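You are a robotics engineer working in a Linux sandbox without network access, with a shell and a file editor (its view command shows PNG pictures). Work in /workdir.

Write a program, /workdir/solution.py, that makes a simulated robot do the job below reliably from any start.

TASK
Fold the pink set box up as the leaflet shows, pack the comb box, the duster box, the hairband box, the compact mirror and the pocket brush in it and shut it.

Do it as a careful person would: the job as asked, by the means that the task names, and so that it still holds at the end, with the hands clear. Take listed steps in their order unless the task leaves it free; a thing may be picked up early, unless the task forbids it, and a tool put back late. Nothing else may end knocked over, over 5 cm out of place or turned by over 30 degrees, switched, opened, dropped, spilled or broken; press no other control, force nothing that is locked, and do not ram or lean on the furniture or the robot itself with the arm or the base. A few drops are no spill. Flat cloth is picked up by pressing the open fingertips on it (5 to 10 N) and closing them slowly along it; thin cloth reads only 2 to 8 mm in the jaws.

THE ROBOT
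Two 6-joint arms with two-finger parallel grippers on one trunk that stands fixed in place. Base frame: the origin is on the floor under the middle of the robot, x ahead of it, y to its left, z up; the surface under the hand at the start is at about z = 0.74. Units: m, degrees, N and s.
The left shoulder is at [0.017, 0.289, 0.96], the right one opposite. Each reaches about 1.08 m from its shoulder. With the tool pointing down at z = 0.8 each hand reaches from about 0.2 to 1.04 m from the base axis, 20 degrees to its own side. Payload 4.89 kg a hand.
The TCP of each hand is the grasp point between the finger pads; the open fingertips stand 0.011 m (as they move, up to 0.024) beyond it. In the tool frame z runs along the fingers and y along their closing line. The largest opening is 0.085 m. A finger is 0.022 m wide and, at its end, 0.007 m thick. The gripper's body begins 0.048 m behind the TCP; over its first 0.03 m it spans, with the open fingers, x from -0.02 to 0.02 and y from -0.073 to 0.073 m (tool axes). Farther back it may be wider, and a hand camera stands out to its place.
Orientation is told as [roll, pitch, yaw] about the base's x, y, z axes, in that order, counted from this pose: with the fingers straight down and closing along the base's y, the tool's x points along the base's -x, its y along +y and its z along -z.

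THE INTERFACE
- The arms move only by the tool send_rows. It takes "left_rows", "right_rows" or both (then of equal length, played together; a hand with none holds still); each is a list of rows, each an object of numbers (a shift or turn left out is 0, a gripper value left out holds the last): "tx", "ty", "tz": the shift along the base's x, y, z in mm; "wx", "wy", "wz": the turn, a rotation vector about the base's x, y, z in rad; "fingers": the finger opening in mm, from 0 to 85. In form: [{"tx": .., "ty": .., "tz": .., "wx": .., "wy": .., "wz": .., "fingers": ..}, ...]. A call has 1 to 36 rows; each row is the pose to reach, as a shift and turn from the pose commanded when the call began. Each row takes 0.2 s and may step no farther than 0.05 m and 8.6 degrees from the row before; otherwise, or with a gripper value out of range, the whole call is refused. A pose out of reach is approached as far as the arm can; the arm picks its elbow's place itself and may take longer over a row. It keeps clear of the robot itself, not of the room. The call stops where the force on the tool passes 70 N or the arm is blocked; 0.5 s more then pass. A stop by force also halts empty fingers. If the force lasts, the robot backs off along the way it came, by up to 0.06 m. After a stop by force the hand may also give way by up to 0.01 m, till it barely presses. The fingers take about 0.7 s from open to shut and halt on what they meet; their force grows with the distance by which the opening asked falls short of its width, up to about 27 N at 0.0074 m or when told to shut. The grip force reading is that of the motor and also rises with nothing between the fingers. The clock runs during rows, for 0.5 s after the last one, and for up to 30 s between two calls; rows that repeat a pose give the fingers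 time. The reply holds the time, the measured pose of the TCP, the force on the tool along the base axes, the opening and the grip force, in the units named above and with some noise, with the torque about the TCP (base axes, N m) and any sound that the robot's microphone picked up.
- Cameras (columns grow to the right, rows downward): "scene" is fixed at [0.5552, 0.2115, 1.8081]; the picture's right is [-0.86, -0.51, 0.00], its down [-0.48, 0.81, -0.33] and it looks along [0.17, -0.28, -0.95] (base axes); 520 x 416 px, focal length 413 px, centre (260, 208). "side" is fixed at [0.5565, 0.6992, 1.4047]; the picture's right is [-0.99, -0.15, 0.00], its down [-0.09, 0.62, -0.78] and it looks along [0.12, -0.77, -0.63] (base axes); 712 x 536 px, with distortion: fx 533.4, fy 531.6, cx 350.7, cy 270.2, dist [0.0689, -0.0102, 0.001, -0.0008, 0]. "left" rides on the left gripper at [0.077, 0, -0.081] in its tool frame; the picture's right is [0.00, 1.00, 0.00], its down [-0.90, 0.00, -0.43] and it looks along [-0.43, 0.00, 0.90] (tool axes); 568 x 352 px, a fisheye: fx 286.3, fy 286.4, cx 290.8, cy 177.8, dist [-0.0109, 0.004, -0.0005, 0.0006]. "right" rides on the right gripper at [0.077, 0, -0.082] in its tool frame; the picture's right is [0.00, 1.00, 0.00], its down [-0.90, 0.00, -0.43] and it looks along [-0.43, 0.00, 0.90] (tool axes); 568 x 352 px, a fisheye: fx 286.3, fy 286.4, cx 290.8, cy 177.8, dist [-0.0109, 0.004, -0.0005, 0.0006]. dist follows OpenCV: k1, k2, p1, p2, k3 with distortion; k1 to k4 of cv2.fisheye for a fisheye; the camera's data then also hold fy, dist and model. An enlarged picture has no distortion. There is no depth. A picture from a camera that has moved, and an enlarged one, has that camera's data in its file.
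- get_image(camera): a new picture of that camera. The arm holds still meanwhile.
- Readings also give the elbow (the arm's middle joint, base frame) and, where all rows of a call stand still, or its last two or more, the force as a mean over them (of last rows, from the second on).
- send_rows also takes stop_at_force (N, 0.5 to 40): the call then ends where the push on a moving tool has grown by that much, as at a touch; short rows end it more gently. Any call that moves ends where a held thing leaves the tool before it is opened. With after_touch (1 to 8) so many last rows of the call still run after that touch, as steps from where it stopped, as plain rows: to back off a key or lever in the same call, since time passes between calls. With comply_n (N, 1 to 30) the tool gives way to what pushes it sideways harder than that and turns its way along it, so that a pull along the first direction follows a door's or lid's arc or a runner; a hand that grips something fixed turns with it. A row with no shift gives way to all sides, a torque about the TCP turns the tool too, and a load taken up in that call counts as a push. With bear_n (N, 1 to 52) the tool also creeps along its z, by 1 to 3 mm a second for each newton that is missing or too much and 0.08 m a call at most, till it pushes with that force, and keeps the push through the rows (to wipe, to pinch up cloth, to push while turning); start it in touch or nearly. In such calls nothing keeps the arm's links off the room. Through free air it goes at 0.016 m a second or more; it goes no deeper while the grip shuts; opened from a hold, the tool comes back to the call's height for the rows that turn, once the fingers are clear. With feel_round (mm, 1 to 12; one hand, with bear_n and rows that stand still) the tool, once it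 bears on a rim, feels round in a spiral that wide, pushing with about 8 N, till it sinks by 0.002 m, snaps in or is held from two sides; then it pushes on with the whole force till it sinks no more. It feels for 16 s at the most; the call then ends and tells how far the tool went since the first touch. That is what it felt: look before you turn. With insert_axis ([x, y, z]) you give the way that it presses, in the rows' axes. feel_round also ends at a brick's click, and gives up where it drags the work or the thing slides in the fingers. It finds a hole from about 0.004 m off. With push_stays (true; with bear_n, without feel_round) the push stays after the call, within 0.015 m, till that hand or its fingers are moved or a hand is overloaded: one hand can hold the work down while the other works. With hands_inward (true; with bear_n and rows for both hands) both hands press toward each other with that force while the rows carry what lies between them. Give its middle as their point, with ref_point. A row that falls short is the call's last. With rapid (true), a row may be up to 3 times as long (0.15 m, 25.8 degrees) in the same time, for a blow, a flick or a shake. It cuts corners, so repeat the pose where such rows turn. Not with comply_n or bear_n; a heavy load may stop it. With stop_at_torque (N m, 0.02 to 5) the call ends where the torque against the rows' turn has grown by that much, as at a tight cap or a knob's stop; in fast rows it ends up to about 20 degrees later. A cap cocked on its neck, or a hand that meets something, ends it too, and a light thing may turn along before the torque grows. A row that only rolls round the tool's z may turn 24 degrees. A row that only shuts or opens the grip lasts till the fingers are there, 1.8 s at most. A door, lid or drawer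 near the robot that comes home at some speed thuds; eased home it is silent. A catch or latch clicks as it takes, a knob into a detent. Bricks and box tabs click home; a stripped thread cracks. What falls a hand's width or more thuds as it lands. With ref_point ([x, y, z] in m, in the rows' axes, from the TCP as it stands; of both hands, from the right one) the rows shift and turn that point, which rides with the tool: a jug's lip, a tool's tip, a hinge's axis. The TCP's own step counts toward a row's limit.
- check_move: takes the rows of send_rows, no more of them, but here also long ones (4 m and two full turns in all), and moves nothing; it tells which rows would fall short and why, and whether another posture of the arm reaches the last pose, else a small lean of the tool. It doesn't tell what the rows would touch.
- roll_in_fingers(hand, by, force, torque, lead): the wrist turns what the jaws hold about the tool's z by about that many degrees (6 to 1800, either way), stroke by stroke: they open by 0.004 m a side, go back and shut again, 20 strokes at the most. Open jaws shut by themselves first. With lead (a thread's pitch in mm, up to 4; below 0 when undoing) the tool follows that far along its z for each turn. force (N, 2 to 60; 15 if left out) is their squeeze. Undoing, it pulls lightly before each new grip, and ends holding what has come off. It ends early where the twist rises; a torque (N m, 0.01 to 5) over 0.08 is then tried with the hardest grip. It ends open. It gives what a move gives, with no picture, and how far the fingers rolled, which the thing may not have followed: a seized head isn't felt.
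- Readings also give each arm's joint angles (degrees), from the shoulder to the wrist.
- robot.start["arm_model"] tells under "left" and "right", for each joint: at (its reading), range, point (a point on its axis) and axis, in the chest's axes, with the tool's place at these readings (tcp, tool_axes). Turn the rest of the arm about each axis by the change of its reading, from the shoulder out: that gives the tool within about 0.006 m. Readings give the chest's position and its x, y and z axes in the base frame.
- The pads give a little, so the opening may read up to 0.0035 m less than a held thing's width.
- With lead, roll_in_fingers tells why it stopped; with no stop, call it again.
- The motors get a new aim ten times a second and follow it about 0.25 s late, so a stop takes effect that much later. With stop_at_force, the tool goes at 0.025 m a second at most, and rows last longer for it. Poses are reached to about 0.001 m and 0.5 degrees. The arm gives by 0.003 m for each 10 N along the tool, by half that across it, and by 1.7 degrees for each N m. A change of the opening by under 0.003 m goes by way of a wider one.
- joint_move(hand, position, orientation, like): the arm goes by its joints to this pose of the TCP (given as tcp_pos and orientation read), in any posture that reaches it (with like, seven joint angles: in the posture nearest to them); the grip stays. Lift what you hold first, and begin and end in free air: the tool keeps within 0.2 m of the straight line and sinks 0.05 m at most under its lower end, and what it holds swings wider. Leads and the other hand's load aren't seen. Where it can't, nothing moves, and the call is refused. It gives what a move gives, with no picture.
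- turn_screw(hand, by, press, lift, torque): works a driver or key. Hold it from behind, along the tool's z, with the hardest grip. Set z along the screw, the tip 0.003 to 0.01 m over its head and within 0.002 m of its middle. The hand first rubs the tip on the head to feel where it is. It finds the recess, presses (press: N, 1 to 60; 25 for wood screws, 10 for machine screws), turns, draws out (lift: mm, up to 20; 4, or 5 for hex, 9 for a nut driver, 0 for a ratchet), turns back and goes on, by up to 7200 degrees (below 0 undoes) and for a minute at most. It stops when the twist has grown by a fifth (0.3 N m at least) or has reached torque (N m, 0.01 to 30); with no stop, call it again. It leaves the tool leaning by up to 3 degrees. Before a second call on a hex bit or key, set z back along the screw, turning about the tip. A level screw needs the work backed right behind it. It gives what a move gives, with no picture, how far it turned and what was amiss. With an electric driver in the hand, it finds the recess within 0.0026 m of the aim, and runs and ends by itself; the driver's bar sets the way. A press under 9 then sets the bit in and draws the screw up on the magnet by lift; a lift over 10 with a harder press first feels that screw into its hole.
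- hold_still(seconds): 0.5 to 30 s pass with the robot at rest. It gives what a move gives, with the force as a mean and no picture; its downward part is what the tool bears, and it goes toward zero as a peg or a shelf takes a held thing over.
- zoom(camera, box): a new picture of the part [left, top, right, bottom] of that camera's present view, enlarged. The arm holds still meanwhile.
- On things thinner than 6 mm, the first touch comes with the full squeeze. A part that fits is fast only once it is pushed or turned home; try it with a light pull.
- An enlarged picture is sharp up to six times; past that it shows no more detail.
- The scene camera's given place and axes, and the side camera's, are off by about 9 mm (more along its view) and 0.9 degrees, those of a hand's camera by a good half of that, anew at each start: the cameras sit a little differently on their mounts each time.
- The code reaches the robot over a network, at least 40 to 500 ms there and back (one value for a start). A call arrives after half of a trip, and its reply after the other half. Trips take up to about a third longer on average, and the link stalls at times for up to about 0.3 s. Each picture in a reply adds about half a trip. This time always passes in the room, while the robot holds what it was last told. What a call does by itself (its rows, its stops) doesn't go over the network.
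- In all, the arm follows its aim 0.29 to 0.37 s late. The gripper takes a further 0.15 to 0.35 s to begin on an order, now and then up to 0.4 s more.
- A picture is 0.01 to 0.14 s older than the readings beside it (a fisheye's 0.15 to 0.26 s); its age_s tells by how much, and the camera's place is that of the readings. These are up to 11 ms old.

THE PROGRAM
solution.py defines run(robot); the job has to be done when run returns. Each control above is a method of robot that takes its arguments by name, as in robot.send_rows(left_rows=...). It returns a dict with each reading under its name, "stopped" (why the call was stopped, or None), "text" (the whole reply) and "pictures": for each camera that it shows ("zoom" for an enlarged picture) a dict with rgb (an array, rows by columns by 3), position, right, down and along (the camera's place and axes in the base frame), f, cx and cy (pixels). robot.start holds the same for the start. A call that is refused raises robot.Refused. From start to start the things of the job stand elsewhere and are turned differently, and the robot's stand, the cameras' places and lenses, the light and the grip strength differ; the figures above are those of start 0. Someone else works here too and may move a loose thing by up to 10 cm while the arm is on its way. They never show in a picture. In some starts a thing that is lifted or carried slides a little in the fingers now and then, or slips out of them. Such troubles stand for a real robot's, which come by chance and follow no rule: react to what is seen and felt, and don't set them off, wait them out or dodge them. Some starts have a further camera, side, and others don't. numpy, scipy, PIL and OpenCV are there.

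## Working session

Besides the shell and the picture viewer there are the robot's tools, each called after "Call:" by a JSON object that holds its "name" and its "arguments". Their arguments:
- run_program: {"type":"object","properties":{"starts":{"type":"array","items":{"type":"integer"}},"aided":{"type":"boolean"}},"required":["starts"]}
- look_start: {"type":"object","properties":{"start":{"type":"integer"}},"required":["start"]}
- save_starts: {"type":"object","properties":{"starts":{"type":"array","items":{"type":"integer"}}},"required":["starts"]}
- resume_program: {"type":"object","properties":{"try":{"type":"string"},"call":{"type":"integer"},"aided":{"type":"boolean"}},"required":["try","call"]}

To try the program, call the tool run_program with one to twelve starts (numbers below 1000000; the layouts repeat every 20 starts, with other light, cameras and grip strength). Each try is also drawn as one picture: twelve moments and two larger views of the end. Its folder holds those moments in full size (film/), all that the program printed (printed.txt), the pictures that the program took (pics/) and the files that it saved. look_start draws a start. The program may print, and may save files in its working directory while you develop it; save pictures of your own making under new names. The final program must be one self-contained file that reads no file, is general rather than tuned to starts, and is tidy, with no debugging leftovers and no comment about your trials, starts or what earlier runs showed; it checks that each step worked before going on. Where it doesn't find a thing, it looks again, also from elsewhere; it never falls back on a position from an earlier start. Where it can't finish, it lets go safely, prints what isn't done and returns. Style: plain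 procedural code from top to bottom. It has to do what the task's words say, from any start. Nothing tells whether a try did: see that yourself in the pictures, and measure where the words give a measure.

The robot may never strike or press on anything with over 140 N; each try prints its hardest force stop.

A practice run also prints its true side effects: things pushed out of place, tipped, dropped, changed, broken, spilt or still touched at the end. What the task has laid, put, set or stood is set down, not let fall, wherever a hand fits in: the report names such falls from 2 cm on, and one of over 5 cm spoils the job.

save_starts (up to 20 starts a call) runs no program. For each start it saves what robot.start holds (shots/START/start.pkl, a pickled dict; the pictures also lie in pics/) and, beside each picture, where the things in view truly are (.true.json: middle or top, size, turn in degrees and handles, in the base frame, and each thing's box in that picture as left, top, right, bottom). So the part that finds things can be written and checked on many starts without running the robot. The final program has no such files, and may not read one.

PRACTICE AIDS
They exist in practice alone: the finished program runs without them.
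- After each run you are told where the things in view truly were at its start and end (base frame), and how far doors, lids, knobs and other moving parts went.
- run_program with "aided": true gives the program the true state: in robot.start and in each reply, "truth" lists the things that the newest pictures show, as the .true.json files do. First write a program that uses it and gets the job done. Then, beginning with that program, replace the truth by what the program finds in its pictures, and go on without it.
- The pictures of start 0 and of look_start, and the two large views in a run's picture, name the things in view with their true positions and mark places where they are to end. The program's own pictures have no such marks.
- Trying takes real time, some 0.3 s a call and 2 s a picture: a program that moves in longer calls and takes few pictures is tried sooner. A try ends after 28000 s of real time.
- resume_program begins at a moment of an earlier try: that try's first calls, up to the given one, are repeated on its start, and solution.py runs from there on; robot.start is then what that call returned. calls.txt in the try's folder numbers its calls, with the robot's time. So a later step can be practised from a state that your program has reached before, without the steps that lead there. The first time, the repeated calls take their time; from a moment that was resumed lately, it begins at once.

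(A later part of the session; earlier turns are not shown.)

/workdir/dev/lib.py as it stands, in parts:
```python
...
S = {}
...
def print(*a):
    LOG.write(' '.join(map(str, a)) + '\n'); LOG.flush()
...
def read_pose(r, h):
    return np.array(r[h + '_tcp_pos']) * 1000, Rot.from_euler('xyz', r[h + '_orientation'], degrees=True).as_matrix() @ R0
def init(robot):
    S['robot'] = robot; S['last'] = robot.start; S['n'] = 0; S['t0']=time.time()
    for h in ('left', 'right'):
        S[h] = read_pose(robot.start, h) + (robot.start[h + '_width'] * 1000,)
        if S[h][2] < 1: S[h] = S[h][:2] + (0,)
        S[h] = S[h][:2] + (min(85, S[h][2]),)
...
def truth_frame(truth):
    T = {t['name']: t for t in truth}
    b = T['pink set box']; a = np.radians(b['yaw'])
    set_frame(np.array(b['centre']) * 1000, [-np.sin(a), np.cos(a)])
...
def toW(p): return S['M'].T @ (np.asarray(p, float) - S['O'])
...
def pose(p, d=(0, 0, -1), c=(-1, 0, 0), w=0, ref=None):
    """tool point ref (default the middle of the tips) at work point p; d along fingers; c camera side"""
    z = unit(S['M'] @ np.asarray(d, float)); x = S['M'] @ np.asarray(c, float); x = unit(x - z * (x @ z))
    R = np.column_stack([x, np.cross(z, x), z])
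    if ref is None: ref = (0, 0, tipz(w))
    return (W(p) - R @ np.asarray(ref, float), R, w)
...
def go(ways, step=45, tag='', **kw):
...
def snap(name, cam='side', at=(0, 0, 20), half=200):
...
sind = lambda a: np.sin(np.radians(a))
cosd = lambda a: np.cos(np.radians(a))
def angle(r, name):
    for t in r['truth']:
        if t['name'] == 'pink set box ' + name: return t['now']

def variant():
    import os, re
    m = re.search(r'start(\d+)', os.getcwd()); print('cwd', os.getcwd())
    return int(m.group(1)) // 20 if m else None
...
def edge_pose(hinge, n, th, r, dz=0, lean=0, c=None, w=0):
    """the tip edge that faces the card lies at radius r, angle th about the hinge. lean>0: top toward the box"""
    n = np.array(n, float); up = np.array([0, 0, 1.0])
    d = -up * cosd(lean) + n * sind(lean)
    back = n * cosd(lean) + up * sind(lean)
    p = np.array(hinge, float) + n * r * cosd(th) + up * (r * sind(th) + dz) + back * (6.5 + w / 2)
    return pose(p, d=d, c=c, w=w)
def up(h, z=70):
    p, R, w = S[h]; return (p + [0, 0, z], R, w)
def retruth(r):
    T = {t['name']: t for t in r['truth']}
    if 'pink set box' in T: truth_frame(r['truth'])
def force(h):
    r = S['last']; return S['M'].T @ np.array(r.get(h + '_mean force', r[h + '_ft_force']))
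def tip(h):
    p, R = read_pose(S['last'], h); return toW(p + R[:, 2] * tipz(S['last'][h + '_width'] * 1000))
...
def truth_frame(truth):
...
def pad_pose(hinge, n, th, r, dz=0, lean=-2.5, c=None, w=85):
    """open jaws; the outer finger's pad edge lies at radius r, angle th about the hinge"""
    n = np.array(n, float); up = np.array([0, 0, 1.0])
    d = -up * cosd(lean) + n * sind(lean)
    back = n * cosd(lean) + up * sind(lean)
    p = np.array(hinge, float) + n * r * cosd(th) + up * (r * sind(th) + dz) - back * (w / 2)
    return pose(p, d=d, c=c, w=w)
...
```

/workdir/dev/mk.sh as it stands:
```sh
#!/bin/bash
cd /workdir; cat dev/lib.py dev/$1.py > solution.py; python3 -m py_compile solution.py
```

Call:
{"name": "run_program", "arguments": {"starts": [4,31,51,71], "aided": true}}

```text
start 4: the program ran to its end; ended at 85 s after 38 calls; force stops 0; side effects: none; picture: runs/013_start4/film.png
truly, at the start (base frame, m): pink set box middle [0.636, -0.21, 0.741], turned 10.0 degrees; comb box middle [0.667, -0.562, 0.748], turned -31.0 degrees; pink set box inside top [0.636, -0.209, 0.742], turned 10.0 degrees; duster box middle [0.737, -0.457, 0.753], turned -18.0 degrees; hairband box middle [0.576, -0.483, 0.751], turned 5.0 degrees; compact mirror middle [0.693, 0.347, 0.748], turned -156.0 degrees; pocket brush middle [0.637, 0.248, 0.752], turned -168.0 degrees; pink set box left front ear middle [0.525, -0.343, 0.741], turned to -0.0 degrees (shut 90.0, open 0.0); pink set box lid flap middle [0.58, 0.106, 0.741], turned to 0.0 degrees (shut 90.0, open 0.0); pink set box inner wall middle [0.665, -0.374, 0.741], turned to -0.0 degrees (shut 90.0, open 0.0); pink set box wall top middle [0.66, -0.347, 0.741], turned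 to -0.0 degrees (shut 90.0, open 0.0); pink set box lid middle [0.598, 0.004, 0.741], turned to 0.0 degrees (shut 90.0, open 0.0); pink set box front wall middle [0.655, -0.319, 0.741], turned to -0.0 degrees (shut 90.0, open 0.0); pink set box left side middle [0.506, -0.233, 0.741], turned to 0.0 degrees (shut 90.0, open 0.0); pink set box left lid wing middle [0.476, -0.013, 0.741], turned to 0.0 degrees (shut 90.0, open 0.0); pink set box right lid wing middle [0.719, 0.029, 0.741], turned to 0.0 degrees (shut 90.0, open 0.0)
truly, at the end (base frame, m): pink set box middle [0.637, -0.214, 0.741], turned 10.0 degrees; comb box middle [0.667, -0.562, 0.748], turned -31.0 degrees; pink set box inside top [0.636, -0.213, 0.742], turned 10.0 degrees; duster box middle [0.737, -0.457, 0.753], turned -18.0 degrees; hairband box middle [0.576, -0.483, 0.751], turned 5.0 degrees; compact mirror middle [0.693, 0.347, 0.748], turned -156.0 degrees; pocket brush middle [0.637, 0.248, 0.752], turned -168.0 degrees; pink set box lid flap middle [0.581, 0.102, 0.745], turned to 10.3 degrees (shut 90.0, open 0.0); pink set box lid middle [0.599, 0.001, 0.741], turned to -0.0 degrees (shut 90.0, open 0.0); pink set box left lid wing middle [0.477, -0.017, 0.741], turned to 0.4 degrees (shut 90.0, open 0.0); pink set box right lid wing middle [0.719, 0.026, 0.741], turned to 1.4 degrees (shut 90.0, open 0.0); pink set box inner wall middle [0.665, -0.378, 0.741], turned to -0.3 degrees (shut 90.0, open 0.0); pink set box left front ear middle [0.526, -0.346, 0.741], turned to 0.1 degrees (shut 90.0, open 0.0); pink set box wall top middle [0.661, -0.351, 0.741], turned to 0.7 degrees (shut 90.0, open 0.0); pink set box back wall middle [0.617, -0.105, 0.741], turned to 0.0 degrees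 (shut 90.0, open 0.0); pink set box front wall middle [0.656, -0.323, 0.741], turned to -0.0 degrees (shut 90.0, open 0.0)
truly, parts that move: pink set box left front ear turns from 90 (shut) to 0 (open) degrees: -0 at the start, -0 to 0.1 on the way, 0.1 at the end; pink set box lid flap turns from 90 (shut) to 0 (open) degrees: 0 at the start, 0 to 10.3 on the way, 10.3 at the end; pink set box inner wall turns from 90 (shut) to 0 (open) degrees: -0 at the start, -0.3 to -0 on the way, -0.3 at the end; pink set box wall top turns from 90 (shut) to 0 (open) degrees: -0 at the start, -0 to 0.7 on the way, 0.7 at the end; pink set box lid turns from 90 (shut) to 0 (open) degrees: 0 at the start, 0 to 0.1 on the way, -0 at the end; pink set box front wall turns from 90 (shut) to 0 (open) degrees: -0 at the start, -0 to -0 on the way, -0 at the end; pink set box left side turns from 90 (shut) to 0 (open) degrees: 0 at the start, 0 to 0.1 on the way, 0.1 at the end; pink set box left lid wing turns from 90 (shut) to 0 (open) degrees: 0 at the start, -0.1 to 0.4 on the way, 0.4 at the end

start 31: the program ran to its end; ended at 91 s after 38 calls; force stops 0; side effects: none; picture: runs/013_start31/film.png
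truly, at the start (base frame, m): pink set box middle [0.679, 0.159, 0.741], turned 162.0 degrees; comb box middle [0.719, -0.364, 0.748], turned 169.0 degrees; pink set box inside top [0.679, 0.158, 0.742], turned 162.0 degrees; duster box middle [0.506, -0.296, 0.753], turned 103.0 degrees; hairband box middle [0.805, -0.23, 0.751], turned -42.0 degrees; compact mirror middle [0.568, 0.443, 0.748], turned 58.0 degrees; pocket brush middle [0.7, 0.472, 0.752], turned -32.0 degrees; pink set box lid flap middle [0.578, -0.145, 0.741], turned to 0.0 degrees (shut 90.0, open 0.0); pink set box inner wall middle [0.732, 0.318, 0.741], turned to -0.0 degrees (shut 90.0, open 0.0); pink set box left lid wing middle [0.726, -0.09, 0.741], turned to 0.0 degrees (shut 90.0, open 0.0); pink set box wall top middle [0.723, 0.291, 0.741], turned to -0.0 degrees (shut 90.0, open 0.0); pink set box lid middle [0.61, -0.047, 0.741], turned to 0.0 degrees (shut 90.0, open 0.0); pink set box front wall middle [0.714, 0.264, 0.741], turned to -0.0 degrees (shut 90.0, open 0.0); pink set box right front ear middle [0.59, 0.307, 0.741], turned to -0.0 degrees (shut 90.0, open 0.0); pink set box right side middle [0.554, 0.201, 0.741], turned to 0.0 degrees (shut 90.0, open 0.0); pink set box right lid wing middle [0.492, -0.012, 0.741], turned to 0.0 degrees (shut 90.0, open 0.0)
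truly, at the end (base frame, m): pink set box middle [0.682, 0.16, 0.741], turned 161.0 degrees; comb box middle [0.719, -0.364, 0.748], turned 169.0 degrees; pink set box inside top [0.681, 0.159, 0.742], turned 161.0 degrees; duster box middle [0.506, -0.296, 0.753], turned 103.0 degrees; hairband box middle [0.805, -0.23, 0.751], turned -42.0 degrees; compact mirror middle [0.568, 0.443, 0.748], turned 58.0 degrees; pocket brush middle [0.7, 0.472, 0.752], turned -32.0 degrees; pink set box lid flap middle [0.58, -0.144, 0.746], turned to 12.3 degrees (shut 90.0, open 0.0); pink set box lid middle [0.613, -0.046, 0.741], turned to -0.0 degrees (shut 90.0, open 0.0); pink set box right lid wing middle [0.495, -0.011, 0.745], turned to 12.4 degrees (shut 90.0, open 0.0); pink set box left lid wing middle [0.728, -0.089, 0.741], turned to 0.1 degrees (shut 90.0, open 0.0); pink set box inner wall middle [0.735, 0.318, 0.741], turned to 0.1 degrees (shut 90.0, open 0.0); pink set box right front ear middle [0.592, 0.308, 0.741], turned to 0.0 degrees (shut 90.0, open 0.0); pink set box wall top middle [0.726, 0.292, 0.741], turned to 0.8 degrees (shut 90.0, open 0.0); pink set box back wall middle [0.647, 0.055, 0.741], turned to 0.0 degrees (shut 90.0, open 0.0); pink set box front wall middle [0.717, 0.265, 0.741], turned to -0.0 degrees (shut 90.0, open 0.0)
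truly, parts that move: pink set box lid flap turns from 90 (shut) to 0 (open) degrees: 0 at the start, 0 to 33 on the way, 12.3 at the end; pink set box inner wall turns from 90 (shut) to 0 (open) degrees: -0 at the start, -0.2 to 0.1 on the way, 0.1 at the end; pink set box left lid wing turns from 90 (shut) to 0 (open) degrees: 0 at the start, 0 to 0.1 on the way, 0.1 at the end; pink set box wall top turns from 90 (shut) to 0 (open) degrees: -0 at the start, -0 to 0.8 on the way, 0.8 at the end; pink set box lid turns from 90 (shut) to 0 (open) degrees: 0 at the start, 0 to 0.1 on the way, -0 at the end; pink set box front wall turns from 90 (shut) to 0 (open) degrees: -0 at the start, -0 to 0.1 on the way, -0 at the end; pink set box right front ear turns from 90 (shut) to 0 (open) degrees: -0 at the start, -0 to -0 on the way, 0 at the end; pink set box right side turns from 90 (shut) to 0 (open) degrees: 0 at the start, 0 to 0.7 on the way, 0.7 at the end

start 51: the program ran to its end; ended at 81 s after 38 calls; force stops 0; side effects: none; picture: runs/013_start51/film.png
truly, at the start (base frame, m): pink set box middle [0.679, 0.159, 0.741], turned 162.0 degrees; comb box middle [0.719, -0.364, 0.748], turned 169.0 degrees; pink set box inside top [0.679, 0.158, 0.742], turned 162.0 degrees; duster box middle [0.506, -0.296, 0.753], turned 103.0 degrees; hairband box middle [0.805, -0.23, 0.751], turned -42.0 degrees; compact mirror middle [0.568, 0.443, 0.748], turned 58.0 degrees; pocket brush middle [0.7, 0.472, 0.752], turned -32.0 degrees; pink set box right front ear middle [0.59, 0.307, 0.741], turned to -0.0 degrees (shut 90.0, open 0.0); pink set box inner wall middle [0.732, 0.318, 0.741], turned to -0.0 degrees (shut 90.0, open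 0.0); pink set box wall top middle [0.723, 0.291, 0.741], turned to -0.0 degrees (shut 90.0, open 0.0); pink set box front wall middle [0.714, 0.264, 0.741], turned to -0.0 degrees (shut 90.0, open 0.0); pink set box lid flap middle [0.578, -0.145, 0.741], turned to 0.0 degrees (shut 90.0, open 0.0); pink set box right side middle [0.554, 0.201, 0.741], turned to 0.0 degrees (shut 90.0, open 0.0); pink set box left lid wing middle [0.726, -0.09, 0.741], turned to 0.0 degrees (shut 90.0, open 0.0); pink set box lid middle [0.61, -0.047, 0.741], turned to 0.0 degrees (shut 90.0, open 0.0); pink set box left front ear middle [0.84, 0.223, 0.741], turned to -0.0 degrees (shut 90.0, open 0.0)
truly, at the end (base frame, m): pink set box middle [0.68, 0.16, 0.741], turned 162.0 degrees; comb box middle [0.719, -0.364, 0.748], turned 169.0 degrees; pink set box inside top [0.68, 0.159, 0.742], turned 162.0 degrees; duster box middle [0.506, -0.296, 0.753], turned 103.0 degrees; hairband box middle [0.805, -0.23, 0.751], turned -42.0 degrees; compact mirror middle [0.568, 0.443, 0.748], turned 58.0 degrees; pocket brush middle [0.7, 0.472, 0.752], turned -32.0 degrees; pink set box lid flap middle [0.579, -0.144, 0.741], turned to 0.1 degrees (shut 90.0, open 0.0); pink set box lid middle [0.611, -0.046, 0.741], turned to 0.1 degrees (shut 90.0, open 0.0); pink set box right lid wing middle [0.494, -0.011, 0.745], turned to 11.7 degrees (shut 90.0, open 0.0); pink set box left lid wing middle [0.727, -0.089, 0.741], turned to 0.3 degrees (shut 90.0, open 0.0); pink set box inner wall middle [0.733, 0.319, 0.741], turned to -0.0 degrees (shut 90.0, open 0.0); pink set box right front ear middle [0.59, 0.308, 0.741], turned to 0.0 degrees (shut 90.0, open 0.0); pink set box wall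 top middle [0.724, 0.292, 0.741], turned to 0.4 degrees (shut 90.0, open 0.0); pink set box back wall middle [0.645, 0.055, 0.741], turned to -0.1 degrees (shut 90.0, open 0.0); pink set box front wall middle [0.715, 0.265, 0.741], turned to 0.0 degrees (shut 90.0, open 0.0)
truly, parts that move: pink set box right front ear turns from 90 (shut) to 0 (open) degrees: -0 at the start, -0 to -0 on the way, 0 at the end; pink set box inner wall turns from 90 (shut) to 0 (open) degrees: -0 at the start, -0 to -0 on the way, -0 at the end; pink set box wall top turns from 90 (shut) to 0 (open) degrees: -0 at the start, -0 to 0.4 on the way, 0.4 at the end; pink set box front wall turns from 90 (shut) to 0 (open) degrees: -0 at the start, -0 to 0.1 on the way, 0 at the end; pink set box lid flap turns from 90 (shut) to 0 (open) degrees: 0 at the start, 0 to 0.2 on the way, 0.1 at the end; pink set box right side turns from 90 (shut) to 0 (open) degrees: 0 at the start, 0 to 0.2 on the way, 0.2 at the end; pink set box left lid wing turns from 90 (shut) to 0 (open) degrees: 0 at the start, 0 to 0.3 on the way, 0.3 at the end; pink set box lid turns from 90 (shut) to 0 (open) degrees: 0 at the start, 0 to 0.2 on the way, 0.1 at the end

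start 71: the program ran to its end; ended at 92 s after 38 calls; force stops 0; side effects: none; picture: runs/013_start71/film.png
truly, at the start (base frame, m): pink set box middle [0.679, 0.159, 0.741], turned 162.0 degrees; comb box middle [0.719, -0.364, 0.748], turned 169.0 degrees; pink set box inside top [0.679, 0.158, 0.742], turned 162.0 degrees; duster box middle [0.506, -0.296, 0.753], turned 103.0 degrees; hairband box middle [0.805, -0.23, 0.751], turned -42.0 degrees; compact mirror middle [0.568, 0.443, 0.748], turned 58.0 degrees; pocket brush middle [0.7, 0.472, 0.752], turned -32.0 degrees; pink set box lid flap middle [0.578, -0.145, 0.741], turned to 0.0 degrees (shut 90.0, open 0.0); pink set box left lid wing middle [0.726, -0.09, 0.741], turned to 0.0 degrees (shut 90.0, open 0.0); pink set box lid middle [0.61, -0.047, 0.741], turned to 0.0 degrees (shut 90.0, open 0.0); pink set box right front ear middle [0.59, 0.307, 0.741], turned to -0.0 degrees (shut 90.0, open 0.0); pink set box wall top middle [0.723, 0.291, 0.741], turned to -0.0 degrees (shut 90.0, open 0.0); pink set box inner wall middle [0.732, 0.318, 0.741], turned to -0.0 degrees (shut 90.0, open 0.0); pink set box front wall middle [0.714, 0.264, 0.741], turned to -0.0 degrees (shut 90.0, open 0.0); pink set box right side middle [0.554, 0.201, 0.741], turned to 0.0 degrees (shut 90.0, open 0.0); pink set box left back ear middle [0.769, 0.013, 0.741], turned to 0.0 degrees (shut 90.0, open 0.0)
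truly, at the end (base frame, m): pink set box middle [0.684, 0.161, 0.741], turned 162.0 degrees; comb box middle [0.719, -0.364, 0.748], turned 169.0 degrees; pink set box inside top [0.683, 0.16, 0.742], turned 162.0 degrees; duster box middle [0.506, -0.296, 0.753], turned 103.0 degrees; hairband box middle [0.805, -0.23, 0.751], turned -42.0 degrees; compact mirror middle [0.568, 0.443, 0.748], turned 58.0 degrees; pocket brush middle [0.7, 0.472, 0.752], turned -32.0 degrees; pink set box lid flap middle [0.583, -0.143, 0.746], turned to 12.5 degrees (shut 90.0, open 0.0); pink set box lid middle [0.615, -0.045, 0.741], turned to -0.0 degrees (shut 90.0, open 0.0); pink set box right lid wing middle [0.497, -0.01, 0.744], turned to 8.0 degrees (shut 90.0, open 0.0); pink set box left lid wing middle [0.731, -0.088, 0.741], turned to 0.3 degrees (shut 90.0, open 0.0); pink set box right front ear middle [0.594, 0.308, 0.746], turned to 0.0 degrees (shut 90.0, open 0.0); pink set box inner wall middle [0.736, 0.32, 0.741], turned to -0.0 degrees (shut 90.0, open 0.0); pink set box wall top middle [0.728, 0.293, 0.741], turned to 0.6 degrees (shut 90.0, open 0.0); pink set box back wall middle [0.649, 0.056, 0.741], turned to 0.0 degrees (shut 90.0, open 0.0); pink set box front wall middle [0.719, 0.266, 0.741], turned to -0.0 degrees (shut 90.0, open 0.0)
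truly, parts that move: pink set box lid flap turns from 90 (shut) to 0 (open) degrees: 0 at the start, 0 to 33.2 on the way, 12.5 at the end; pink set box left lid wing turns from 90 (shut) to 0 (open) degrees: 0 at the start, 0 to 0.3 on the way, 0.3 at the end; pink set box lid turns from 90 (shut) to 0 (open) degrees: 0 at the start, 0 to 0.2 on the way, -0 at the end; pink set box right front ear turns from 90 (shut) to 0 (open) degrees: -0 at the start, -0 to 0.1 on the way, 0 at the end; pink set box wall top turns from 90 (shut) to 0 (open) degrees: -0 at the start, -0 to 0.7 on the way, 0.6 at the end; pink set box inner wall turns from 90 (shut) to 0 (open) degrees: -0 at the start, -0 to -0 on the way, -0 at the end; pink set box front wall turns from 90 (shut) to 0 (open) degrees: -0 at the start, -0.1 to 0.1 on the way, -0 at the end; pink set box right side turns from 90 (shut) to 0 (open) degrees: 0 at the start, 0 to 10.1 on the way, 10.1 at the end
```

```bash
cd /workdir; for s in 4 31 51 71; do echo START $s; grep -E "RESULT|SHORT" runs/013_start$s/log.txt | cut -c1-90; done; grep -E "^      |===" runs/013_start31/log.txt
```

```text
START 4
=== RESULT right side 0.7 0.7
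=== RESULT left side 0.1 0.1
=== RESULT inner wall -0.3 -0.3
=== RESULT right lid wing 1.4 1.4
=== RESULT left lid wing 0.2 0.2
=== RESULT lid flap 10.3 10.3
START 31
=== RESULT left side 0.2 0.2
=== RESULT right side 0.7 0.7
=== RESULT inner wall 0.1 0.1
=== RESULT left lid wing 0.1 0.1
=== RESULT right lid wing 32.7 12.4
=== RESULT lid flap 32.5 12.3
START 51
=== RESULT left side 0.0 0.0
=== RESULT right side 0.2 0.2
=== RESULT inner wall -0.0 -0.0
=== RESULT left lid wing 0.1 0.1
=== RESULT right lid wing 30.5 11.7
=== RESULT lid flap 0.1 0.1
START 71
=== RESULT left side 0.1 0.1
=== RESULT right side 10.1 10.1
=== RESULT inner wall -0.0 -0.0
=== RESULT left lid wing 0.3 0.3
=== RESULT right lid wing 7.9 7.9
=== RESULT lid flap 33.0 12.5
=== attempt left side -2.5 1.5 3.2 28 4
      down [23.6 -0.9  1.6] F [-0.6  0.1  5. ] w 0.0691 0.8
      shut [23.4 -0.5  1.9] F [-2.4  0.1 10.1] w 0.0592 4.9
      tilt [16.3 -0.3 15.4] F [-3.5 -0.8  7.2] w 0.0546 1.5
=== RESULT left side 0.2 0.2
=== attempt right side -2.5 1.5 3.2 28 4
      down [-23.8  -0.7   1.8] F [-0.1 -0.2  3.8] w 0.0691 1.2
      shut [-22.7  -0.5   1.7] F [-2.1  0.6 10.2] w 0.0577 3.1
      tilt [-16.8  -0.3  14.4] F [1.8 0.2 4.8] w 0.055 1.5
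=== RESULT right side 0.7 0.7
=== attempt inner wall -2.5 1.5 3.2 28 4
      down [  1.1 -22.9   1.6] F [0.9 0.4 5.8] w 0.0685 1.5
      shut [  1.1 -22.8   1.8] F [ 0.   0.2 10.7] w 0.0573 3.2
      tilt [  1.2 -22.    4.7] F [-1.3 -1.4  2.4] w 0.0527 0.2
=== RESULT inner wall 0.1 0.1
=== attempt left lid wing -2.5 1.5 3.2 28 4
      down [19.4 -1.6  1.8] F [ 1.2 -0.5  6.2] w 0.0624 1.0
      shut [20.1 -2.2  2.2] F [-0.9  0.5 10.3] w 0.0507 2.7
      tilt [18.5 -2.2  4.6] F [1.1 0.4 2.6] w 0.0468 0.1
=== RESULT left lid wing 0.1 0.1
=== attempt right lid wing -2.5 1.5 3.2 28 4
      down [-18.5  -0.    1.9] F [0.1 1.2 9.7] w 0.0638 3.4
      shut [-18.4   0.1   1.5] F [-1.7  1.8 14.9] w 0.0505 3.9
      tilt [-14.4   0.1  14.3] F [-6.6  1.5 11.6] w 0.0506 6.2
=== RESULT right lid wing 32.7 12.4
=== attempt lid flap -2.5 1.5 3.2 28 4
      down [-0.5 19.2  1.8] F [-4.2  0.3 12. ] w 0.0632 3.4
      shut [ 0.  18.7  1.7] F [-3.3  0.4 15.2] w 0.0515 4.1
      tilt [ 0.2 15.3 14.2] F [-4.1  7.2 12.9] w 0.05 6.9
=== RESULT lid flap 32.5 12.3
```

```bash
cd /workdir && grep -E "held|left the|stopp" runs/013_start31/log.txt | cut -c1-260 | head -3; cat > dev/e11.py <<'E'
UP = np.array([0, 0, 1.0])
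def sync(h):
    S[h] = read_pose(S['last'], h) + (S[h][2],)
def light(h, x, y, d, c, mode):
    if mode is None: return
    if mode == 'soft':
        dd = np.array([0, d[1] / abs(d[1]) * sind(35), -cosd(35)]); cc = (-1, 0, 0)
        def P(z):
            back = np.array([0, -np.sign(dd[1]) * cosd(35), -sind(35)])
            return pose(np.array([x, y, z]) - back * 26.5, d=dd, c=cc, w=40)
        go({h: [up(h, 20), P(60), P(10)] + [P(4)] * 3})
        for z in (2, 0, -2, -4, -6):
            go({h: [P(z)] * 3}); print('      soft', z, np.round(force(h), 1), S['last'][h + '_width'])
        snap('soft', 'side', at=(x, y, 30), half=90)
        return
    go({h: [pose((x, y, 60), d=d, c=c), pose((x, y, 10), d=d, c=c)] + [pose((x, y, 4), d=d, c=c)] * 3})
    go({h: [S[h]] * 8}, bear_n=mode, push_stays=True, tag='bear'); print('      hold', np.round(force(h), 1))
def release(h):
    go({h: [up(h, 40)] * 4}); sync(h)
def push(h, o, name, hinge, n, L, c, opened=0, over=5, per=1.5):
    if S['B'] == 'left': name = name.replace('left', 'X').replace('right', 'left').replace('X', 'right')
    if opened: E = lambda th, r, dz=0: pad_pose(hinge, n, th, r, dz, -2.5, c)
    else: E = lambda th, r, dz=0: edge_pose(hinge, n, th, r, dz, 0, c)
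    def sh(P, k): return (P[0] - S['M'] @ np.array(n, float) * k, P[1], P[2])
    go({h: [up(h, max(0, 70 - tip(h)[2])), E(0, L + 6, 70), E(0, L + 6, 10)] + [E(0, L + 6, 0)] * 3 + [E(0, L + 4, -2.5)]})
    way = [E(0, L - k, -2.5) for k in np.arange(-2, over + .1, 2.0)]
    way += [sh(E(t, L, -1), over + per * (i + 1)) for i, t in enumerate([3, 8, 15, 22, 30])]
    go({h: way + [way[-1]] * 4}, tag='push'); print('      F', np.round(force(h), 1), 'holder', np.round(force(o), 1))
    go({h: [E(20, L + 15), E(0, L + 15, 70)]})
    r = snap('res', 'side'); a = angle(r, name); b = [np.round(toW(np.array(t['centre']) * 1000), 1) for t in r['truth'] if t['name'] == 'pink set box']; retruth(r)
    print('=== RESULT', name, a, angle(r, 'wall top'), b)
def run(robot):
    init(robot); truth_frame(robot.start['truth']); v = variant()
    F, B = S['F'], S['B']
    dB, cB = (0, -0.2, -1), (0, 1, 0); dF, cF = (0, 0.2, -1), (0, -1, 0)
    mode = [2, 3.5, 'soft', None, 2][v]; op = v == 4
    go({F: [pose((120, -40, 70), c=cF)], B: [pose((0, 90, 70), d=dB, c=cB)]})
    light(B, 0, 65, dB, cB, mode)
    push(F, B, 'left side', (106, -30, 0), (1, 0, 0), 52.3, cF, op)
    push(F, B, 'right side', (-106, -30, 0), (-1, 0, 0), 52.3, cF, op)
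    push(F, B, 'inner wall', (10, -139, 0), (0, -1, 0), 53, (-1, 0, 0), op)
    release(B); go({B: [pose((-100, 260, 100), c=cB)]})
    light(F, 0, 160, dF, cF, mode)
    push(B, F, 'left lid wing', (102.5, 245, 0), (1, 0, 0), 45.5, cB, op)
    push(B, F, 'right lid wing', (-102.5, 245, 0), (-1, 0, 0), 45.5, cB, op)
    push(B, F, 'lid flap', (0, 298.6, 0), (0, 1, 0), 45.4, (-1, 0, 0), op)
    release(F)
E
dev/mk.sh e11
```

```text
[16] t=42.7 rt=87  l err=[  1.2 -13.1  -4.9] 24.4deg w=52.7 Fl=[-1.3 -1.4  2.4] Fr=[-0.1  0.4  0.1] stopped in row 4 (left hand): the held thing left the tool; the comman
[23] t=56.8 rt=113  r err=[12.5 -2.1 -3.9] 23.8deg w=46.8 Fl=[-0.5 -0.6 -0.4] Fr=[1.1 0.4 2.6] stopped in row 4 (right hand): the held thing left the tool; the comma
```

Call:
{"name": "run_program", "arguments": {"starts": [11,31,51,71,91], "aided": true}}

```text
start 11: the program ran to its end; ended at 75 s after 32 calls; force stops 0; side effects: none; picture: runs/014_start11/film.png
truly, at the start (base frame, m): pink set box middle [0.679, 0.159, 0.741], turned 162.0 degrees; comb box middle [0.719, -0.364, 0.748], turned 169.0 degrees; pink set box inside top [0.679, 0.158, 0.742], turned 162.0 degrees; duster box middle [0.506, -0.296, 0.753], turned 103.0 degrees; hairband box middle [0.805, -0.23, 0.751], turned -42.0 degrees; compact mirror middle [0.568, 0.443, 0.748], turned 58.0 degrees; pocket brush middle [0.7, 0.472, 0.752], turned -32.0 degrees; pink set box inner wall middle [0.732, 0.318, 0.741], turned to -0.0 degrees (shut 90.0, open 0.0); pink set box wall top middle [0.723, 0.291, 0.741], turned to -0.0 degrees (shut 90.0, open 0.0); pink set box right front ear middle [0.59, 0.307, 0.741], turned to -0.0 degrees (shut 90.0, open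 0.0); pink set box lid flap middle [0.578, -0.145, 0.741], turned to 0.0 degrees (shut 90.0, open 0.0); pink set box front wall middle [0.714, 0.264, 0.741], turned to -0.0 degrees (shut 90.0, open 0.0); pink set box lid middle [0.61, -0.047, 0.741], turned to 0.0 degrees (shut 90.0, open 0.0); pink set box right lid wing middle [0.492, -0.012, 0.741], turned to 0.0 degrees (shut 90.0, open 0.0); pink set box left front ear middle [0.84, 0.223, 0.741], turned to -0.0 degrees (shut 90.0, open 0.0); pink set box left lid wing middle [0.726, -0.09, 0.741], turned to 0.0 degrees (shut 90.0, open 0.0)
truly, at the end (base frame, m): pink set box middle [0.689, 0.163, 0.741], turned 161.0 degrees; comb box middle [0.719, -0.364, 0.748], turned 169.0 degrees; pink set box inside top [0.688, 0.162, 0.742], turned 161.0 degrees; duster box middle [0.506, -0.296, 0.753], turned 103.0 degrees; hairband box middle [0.805, -0.23, 0.751], turned -42.0 degrees; compact mirror middle [0.568, 0.443, 0.748], turned 58.0 degrees; pocket brush middle [0.7, 0.472, 0.752], turned -32.0 degrees; pink set box lid middle [0.618, -0.043, 0.741], turned to 0.0 degrees (shut 90.0, open 0.0); pink set box back wall middle [0.653, 0.058, 0.741], turned to -0.0 degrees (shut 90.0, open 0.0); pink set box lid flap middle [0.585, -0.141, 0.741], turned to 0.7 degrees (shut 90.0, open 0.0); pink set box right lid wing middle [0.501, -0.007, 0.741], turned to 1.3 degrees (shut 90.0, open 0.0); pink set box right back ear middle [0.528, 0.101, 0.741], turned to 0.1 degrees (shut 90.0, open 0.0); pink set box left lid wing middle [0.734, -0.086, 0.741], turned to 0.1 degrees (shut 90.0, open 0.0); pink set box left back ear middle [0.778, 0.016, 0.741], turned to 0.1 degrees (shut 90.0, open 0.0); pink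 set box right side middle [0.564, 0.206, 0.741], turned to 1.0 degrees (shut 90.0, open 0.0); pink set box left side middle [0.814, 0.12, 0.741], turned to 0.0 degrees (shut 90.0, open 0.0)
truly, parts that move: pink set box inner wall turns from 90 (shut) to 0 (open) degrees: -0 at the start, -0 to -0 on the way, -0 at the end; pink set box wall top turns from 90 (shut) to 0 (open) degrees: -0 at the start, -0 to -0 on the way, -0 at the end; pink set box right front ear turns from 90 (shut) to 0 (open) degrees: -0 at the start, -0 to -0 on the way, 0 at the end; pink set box lid flap turns from 90 (shut) to 0 (open) degrees: 0 at the start, 0 to 0.7 on the way, 0.7 at the end; pink set box front wall turns from 90 (shut) to 0 (open) degrees: -0 at the start, -0 to -0 on the way, -0 at the end; pink set box lid turns from 90 (shut) to 0 (open) degrees: 0 at the start, 0 to 0 on the way, 0 at the end; pink set box right lid wing turns from 90 (shut) to 0 (open) degrees: 0 at the start, 0 to 1.3 on the way, 1.3 at the end; pink set box left front ear turns from 90 (shut) to 0 (open) degrees: -0 at the start, -0 to -0 on the way, 0 at the end

start 31: the program ran to its end; ended at 75 s after 32 calls; force stops 0; side effects: none; picture: runs/014_start31/film.png
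truly, at the start (base frame, m): pink set box middle [0.679, 0.159, 0.741], turned 162.0 degrees; comb box middle [0.719, -0.364, 0.748], turned 169.0 degrees; pink set box inside top [0.679, 0.158, 0.742], turned 162.0 degrees; duster box middle [0.506, -0.296, 0.753], turned 103.0 degrees; hairband box middle [0.805, -0.23, 0.751], turned -42.0 degrees; compact mirror middle [0.568, 0.443, 0.748], turned 58.0 degrees; pocket brush middle [0.7, 0.472, 0.752], turned -32.0 degrees; pink set box lid flap middle [0.578, -0.145, 0.741], turned to 0.0 degrees (shut 90.0, open 0.0); pink set box inner wall middle [0.732, 0.318, 0.741], turned to -0.0 degrees (shut 90.0, open 0.0); pink set box left lid wing middle [0.726, -0.09, 0.741], turned to 0.0 degrees (shut 90.0, open 0.0); pink set box wall top middle [0.723, 0.291, 0.741], turned to -0.0 degrees (shut 90.0, open 0.0); pink set box lid middle [0.61, -0.047, 0.741], turned to 0.0 degrees (shut 90.0, open 0.0); pink set box front wall middle [0.714, 0.264, 0.741], turned to -0.0 degrees (shut 90.0, open 0.0); pink set box right front ear middle [0.59, 0.307, 0.741], turned to -0.0 degrees (shut 90.0, open 0.0); pink set box right side middle [0.554, 0.201, 0.741], turned to 0.0 degrees (shut 90.0, open 0.0); pink set box right lid wing middle [0.492, -0.012, 0.741], turned to 0.0 degrees (shut 90.0, open 0.0)
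truly, at the end (base frame, m): pink set box middle [0.69, 0.169, 0.741], turned 161.0 degrees; comb box middle [0.719, -0.364, 0.748], turned 169.0 degrees; pink set box inside top [0.69, 0.168, 0.742], turned 161.0 degrees; duster box middle [0.506, -0.296, 0.753], turned 103.0 degrees; hairband box middle [0.805, -0.23, 0.751], turned -42.0 degrees; compact mirror middle [0.568, 0.443, 0.748], turned 58.0 degrees; pocket brush middle [0.7, 0.472, 0.752], turned -32.0 degrees; pink set box lid middle [0.62, -0.037, 0.741], turned to 0.0 degrees (shut 90.0, open 0.0); pink set box back wall middle [0.655, 0.064, 0.741], turned to -0.0 degrees (shut 90.0, open 0.0); pink set box lid flap middle [0.587, -0.135, 0.741], turned to 0.3 degrees (shut 90.0, open 0.0); pink set box right lid wing middle [0.502, -0.001, 0.741], turned to 1.1 degrees (shut 90.0, open 0.0); pink set box left lid wing middle [0.735, -0.08, 0.741], turned to 0.2 degrees (shut 90.0, open 0.0); pink set box right back ear middle [0.53, 0.107, 0.741], turned to 0.0 degrees (shut 90.0, open 0.0); pink set box left back ear middle [0.78, 0.022, 0.741], turned to 0.1 degrees (shut 90.0, open 0.0); pink set box right side middle [0.565, 0.212, 0.741], turned to 0.3 degrees (shut 90.0, open 0.0); pink set box left side middle [0.815, 0.126, 0.741], turned to 0.1 degrees (shut 90.0, open 0.0)
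truly, parts that move: pink set box lid flap turns from 90 (shut) to 0 (open) degrees: 0 at the start, 0 to 11.1 on the way, 0.3 at the end; pink set box inner wall turns from 90 (shut) to 0 (open) degrees: -0 at the start, -0 to -0 on the way, -0 at the end; pink set box left lid wing turns from 90 (shut) to 0 (open) degrees: 0 at the start, 0 to 0.2 on the way, 0.2 at the end; pink set box wall top turns from 90 (shut) to 0 (open) degrees: -0 at the start, -0 to -0 on the way, -0 at the end; pink set box lid turns from 90 (shut) to 0 (open) degrees: 0 at the start, 0 to 3.4 on the way, 0 at the end; pink set box front wall turns from 90 (shut) to 0 (open) degrees: -0 at the start, -0 to -0 on the way, -0 at the end; pink set box right front ear turns from 90 (shut) to 0 (open) degrees: -0 at the start, -0 to -0 on the way, -0 at the end; pink set box right side turns from 90 (shut) to 0 (open) degrees: 0 at the start, 0 to 0.3 on the way, 0.3 at the end

start 51: the program ran to its end; ended at 86 s after 42 calls; force stops 0; side effects: none; picture: runs/014_start51/film.png
truly, at the start (base frame, m): pink set box middle [0.679, 0.159, 0.741], turned 162.0 degrees; comb box middle [0.719, -0.364, 0.748], turned 169.0 degrees; pink set box inside top [0.679, 0.158, 0.742], turned 162.0 degrees; duster box middle [0.506, -0.296, 0.753], turned 103.0 degrees; hairband box middle [0.805, -0.23, 0.751], turned -42.0 degrees; compact mirror middle [0.568, 0.443, 0.748], turned 58.0 degrees; pocket brush middle [0.7, 0.472, 0.752], turned -32.0 degrees; pink set box right front ear middle [0.59, 0.307, 0.741], turned to -0.0 degrees (shut 90.0, open 0.0); pink set box inner wall middle [0.732, 0.318, 0.741], turned to -0.0 degrees (shut 90.0, open 0.0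); pink set box wall top middle [0.723, 0.291, 0.741], turned to -0.0 degrees (shut 90.0, open 0.0); pink set box front wall middle [0.714, 0.264, 0.741], turned to -0.0 degrees (shut 90.0, open 0.0); pink set box lid flap middle [0.578, -0.145, 0.741], turned to 0.0 degrees (shut 90.0, open 0.0); pink set box right side middle [0.554, 0.201, 0.741], turned to 0.0 degrees (shut 90.0, open 0.0); pink set box left lid wing middle [0.726, -0.09, 0.741], turned to 0.0 degrees (shut 90.0, open 0.0); pink set box lid middle [0.61, -0.047, 0.741], turned to 0.0 degrees (shut 90.0, open 0.0); pink set box left front ear middle [0.84, 0.223, 0.741], turned to -0.0 degrees (shut 90.0, open 0.0)
truly, at the end (base frame, m): pink set box middle [0.689, 0.165, 0.741], turned 162.0 degrees; comb box middle [0.719, -0.364, 0.748], turned 169.0 degrees; pink set box inside top [0.689, 0.164, 0.742], turned 162.0 degrees; duster box middle [0.506, -0.296, 0.753], turned 103.0 degrees; hairband box middle [0.805, -0.23, 0.751], turned -42.0 degrees; compact mirror middle [0.568, 0.443, 0.748], turned 58.0 degrees; pocket brush middle [0.7, 0.472, 0.752], turned -32.0 degrees; pink set box lid middle [0.62, -0.041, 0.741], turned to 0.2 degrees (shut 90.0, open 0.0); pink set box back wall middle [0.654, 0.06, 0.741], turned to -0.3 degrees (shut 90.0, open 0.0); pink set box lid flap middle [0.588, -0.139, 0.741], turned to 0.4 degrees (shut 90.0, open 0.0); pink set box right lid wing middle [0.502, -0.006, 0.741], turned to 0.4 degrees (shut 90.0, open 0.0); pink set box left lid wing middle [0.736, -0.084, 0.741], turned to 0.7 degrees (shut 90.0, open 0.0); pink set box right back ear middle [0.529, 0.103, 0.741], turned to 0.1 degrees (shut 90.0, open 0.0); pink set box left back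 ear middle [0.779, 0.019, 0.741], turned to 0.1 degrees (shut 90.0, open 0.0); pink set box right side middle [0.564, 0.207, 0.741], turned to 0.1 degrees (shut 90.0, open 0.0); pink set box left side middle [0.814, 0.124, 0.741], turned to 0.1 degrees (shut 90.0, open 0.0)
truly, parts that move: pink set box right front ear turns from 90 (shut) to 0 (open) degrees: -0 at the start, -0 to -0 on the way, 0 at the end; pink set box inner wall turns from 90 (shut) to 0 (open) degrees: -0 at the start, -0 to -0 on the way, -0 at the end; pink set box wall top turns from 90 (shut) to 0 (open) degrees: -0 at the start, -0 to -0 on the way, -0 at the end; pink set box front wall turns from 90 (shut) to 0 (open) degrees: -0 at the start, -0 to -0 on the way, 0 at the end; pink set box lid flap turns from 90 (shut) to 0 (open) degrees: 0 at the start, 0 to 0.4 on the way, 0.4 at the end; pink set box right side turns from 90 (shut) to 0 (open) degrees: 0 at the start, 0 to 0.1 on the way, 0.1 at the end; pink set box left lid wing turns from 90 (shut) to 0 (open) degrees: 0 at the start, 0 to 0.7 on the way, 0.7 at the end; pink set box lid turns from 90 (shut) to 0 (open) degrees: 0 at the start, 0 to 0.2 on the way, 0.2 at the end

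start 71: the program ran to its end; ended at 64 s after 28 calls; force stops 0; side effects: none; picture: runs/014_start71/film.png
truly, at the start (base frame, m): pink set box middle [0.679, 0.159, 0.741], turned 162.0 degrees; comb box middle [0.719, -0.364, 0.748], turned 169.0 degrees; pink set box inside top [0.679, 0.158, 0.742], turned 162.0 degrees; duster box middle [0.506, -0.296, 0.753], turned 103.0 degrees; hairband box middle [0.805, -0.23, 0.751], turned -42.0 degrees; compact mirror middle [0.568, 0.443, 0.748], turned 58.0 degrees; pocket brush middle [0.7, 0.472, 0.752], turned -32.0 degrees; pink set box lid flap middle [0.578, -0.145, 0.741], turned to 0.0 degrees (shut 90.0, open 0.0); pink set box left lid wing middle [0.726, -0.09, 0.741], turned to 0.0 degrees (shut 90.0, open 0.0); pink set box lid middle [0.61, -0.047, 0.741], turned to 0.0 degrees (shut 90.0, open 0.0); pink set box right front ear middle [0.59, 0.307, 0.741], turned to -0.0 degrees (shut 90.0, open 0.0); pink set box wall top middle [0.723, 0.291, 0.741], turned to -0.0 degrees (shut 90.0, open 0.0); pink set box inner wall middle [0.732, 0.318, 0.741], turned to -0.0 degrees (shut 90.0, open 0.0); pink set box front wall middle [0.714, 0.264, 0.741], turned to -0.0 degrees (shut 90.0, open 0.0); pink set box right side middle [0.554, 0.201, 0.741], turned to 0.0 degrees (shut 90.0, open 0.0); pink set box left back ear middle [0.769, 0.013, 0.741], turned to 0.0 degrees (shut 90.0, open 0.0)
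truly, at the end (base frame, m): pink set box middle [0.687, 0.158, 0.741], turned 162.0 degrees; comb box middle [0.719, -0.364, 0.748], turned 169.0 degrees; pink set box inside top [0.687, 0.157, 0.742], turned 162.0 degrees; duster box middle [0.506, -0.296, 0.753], turned 103.0 degrees; hairband box middle [0.805, -0.23, 0.751], turned -42.0 degrees; compact mirror middle [0.568, 0.443, 0.748], turned 58.0 degrees; pocket brush middle [0.7, 0.472, 0.752], turned -32.0 degrees; pink set box lid flap middle [0.586, -0.146, 0.741], turned to -0.0 degrees (shut 90.0, open 0.0); pink set box inner wall middle [0.74, 0.317, 0.741], turned to 0.0 degrees (shut 90.0, open 0.0); pink set box wall top middle [0.731, 0.29, 0.741], turned to -0.0 degrees (shut 90.0, open 0.0); pink set box front wall middle [0.722, 0.264, 0.741], turned to 0.0 degrees (shut 90.0, open 0.0); pink set box lid middle [0.619, -0.048, 0.741], turned to 0.0 degrees (shut 90.0, open 0.0); pink set box left front ear middle [0.848, 0.223, 0.741], turned to 0.1 degrees (shut 90.0, open 0.0); pink set box left lid wing middle [0.734, -0.091, 0.741], turned to -0.0 degrees (shut 90.0, open 0.0); pink set box right lid wing middle [0.501, -0.013, 0.741], turned to -0.0 degrees (shut 90.0, open 0.0); pink set box right front ear middle [0.598, 0.306, 0.741], turned to 0.0 degrees (shut 90.0, open 0.0)
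truly, parts that move: pink set box lid flap turns from 90 (shut) to 0 (open) degrees: 0 at the start, 0 to 0 on the way, -0 at the end; pink set box left lid wing turns from 90 (shut) to 0 (open) degrees: 0 at the start, 0 to 0 on the way, -0 at the end; pink set box lid turns from 90 (shut) to 0 (open) degrees: 0 at the start, 0 to 0 on the way, 0 at the end; pink set box right front ear turns from 90 (shut) to 0 (open) degrees: -0 at the start, -0 to -0 on the way, 0 at the end; pink set box wall top turns from 90 (shut) to 0 (open) degrees: -0 at the start, -0 to -0 on the way, -0 at the end; pink set box inner wall turns from 90 (shut) to 0 (open) degrees: -0 at the start, -0 to -0 on the way, 0 at the end; pink set box front wall turns from 90 (shut) to 0 (open) degrees: -0 at the start, -0 to -0 on the way, 0 at the end; pink set box right side turns from 90 (shut) to 0 (open) degrees: 0 at the start, 0 to 0 on the way, -0 at the end

start 91: the program ran to its end; ended at 76 s after 32 calls; force stops 0; side effects: none; picture: runs/014_start91/film.png
truly, at the start (base frame, m): pink set box middle [0.679, 0.159, 0.741], turned 162.0 degrees; comb box middle [0.719, -0.364, 0.748], turned 169.0 degrees; pink set box inside top [0.679, 0.158, 0.742], turned 162.0 degrees; duster box middle [0.506, -0.296, 0.753], turned 103.0 degrees; hairband box middle [0.805, -0.23, 0.751], turned -42.0 degrees; compact mirror middle [0.568, 0.443, 0.748], turned 58.0 degrees; pocket brush middle [0.7, 0.472, 0.752], turned -32.0 degrees; pink set box lid flap middle [0.578, -0.145, 0.741], turned to 0.0 degrees (shut 90.0, open 0.0); pink set box lid middle [0.61, -0.047, 0.741], turned to 0.0 degrees (shut 90.0, open 0.0); pink set box right front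 ear middle [0.59, 0.307, 0.741], turned to -0.0 degrees (shut 90.0, open 0.0); pink set box left lid wing middle [0.726, -0.09, 0.741], turned to 0.0 degrees (shut 90.0, open 0.0); pink set box right side middle [0.554, 0.201, 0.741], turned to 0.0 degrees (shut 90.0, open 0.0); pink set box front wall middle [0.714, 0.264, 0.741], turned to -0.0 degrees (shut 90.0, open 0.0); pink set box wall top middle [0.723, 0.291, 0.741], turned to -0.0 degrees (shut 90.0, open 0.0); pink set box right lid wing middle [0.492, -0.012, 0.741], turned to 0.0 degrees (shut 90.0, open 0.0); pink set box inner wall middle [0.732, 0.318, 0.741], turned to -0.0 degrees (shut 90.0, open 0.0)
truly, at the end (base frame, m): pink set box middle [0.692, 0.171, 0.741], turned 161.0 degrees; comb box middle [0.719, -0.364, 0.748], turned 169.0 degrees; pink set box inside top [0.692, 0.169, 0.742], turned 161.0 degrees; duster box middle [0.506, -0.296, 0.753], turned 103.0 degrees; hairband box middle [0.805, -0.23, 0.751], turned -42.0 degrees; compact mirror middle [0.568, 0.443, 0.748], turned 58.0 degrees; pocket brush middle [0.7, 0.472, 0.752], turned -32.0 degrees; pink set box lid middle [0.621, -0.035, 0.741], turned to 0.0 degrees (shut 90.0, open 0.0); pink set box lid flap middle [0.587, -0.133, 0.741], turned to 0.5 degrees (shut 90.0, open 0.0); pink set box back wall middle [0.656, 0.066, 0.741], turned to -0.0 degrees (shut 90.0, open 0.0); pink set box right lid wing middle [0.503, 0.001, 0.741], turned to 1.0 degrees (shut 90.0, open 0.0); pink set box left lid wing middle [0.736, -0.079, 0.741], turned to 0.1 degrees (shut 90.0, open 0.0); pink set box right back ear middle [0.532, 0.11, 0.741], turned to 0.2 degrees (shut 90.0, open 0.0); pink set box left back ear middle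 [0.781, 0.024, 0.741], turned to 0.5 degrees (shut 90.0, open 0.0); pink set box right side middle [0.567, 0.214, 0.741], turned to 0.3 degrees (shut 90.0, open 0.0); pink set box left side middle [0.817, 0.128, 0.741], turned to 0.0 degrees (shut 90.0, open 0.0)
truly, parts that move: pink set box lid flap turns from 90 (shut) to 0 (open) degrees: 0 at the start, 0 to 6.1 on the way, 0.5 at the end; pink set box lid turns from 90 (shut) to 0 (open) degrees: 0 at the start, 0 to 4.5 on the way, 0 at the end; pink set box right front ear turns from 90 (shut) to 0 (open) degrees: -0 at the start, -0 to -0 on the way, -0 at the end; pink set box left lid wing turns from 90 (shut) to 0 (open) degrees: 0 at the start, 0 to 0.1 on the way, 0.1 at the end; pink set box right side turns from 90 (shut) to 0 (open) degrees: 0 at the start, 0 to 0.3 on the way, 0.3 at the end; pink set box front wall turns from 90 (shut) to 0 (open) degrees: -0 at the start, -0 to -0 on the way, 0 at the end; pink set box wall top turns from 90 (shut) to 0 (open) degrees: -0 at the start, -0 to -0 on the way, -0 at the end; pink set box right lid wing turns from 90 (shut) to 0 (open) degrees: 0 at the start, 0 to 1 on the way, 1 at the end
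```

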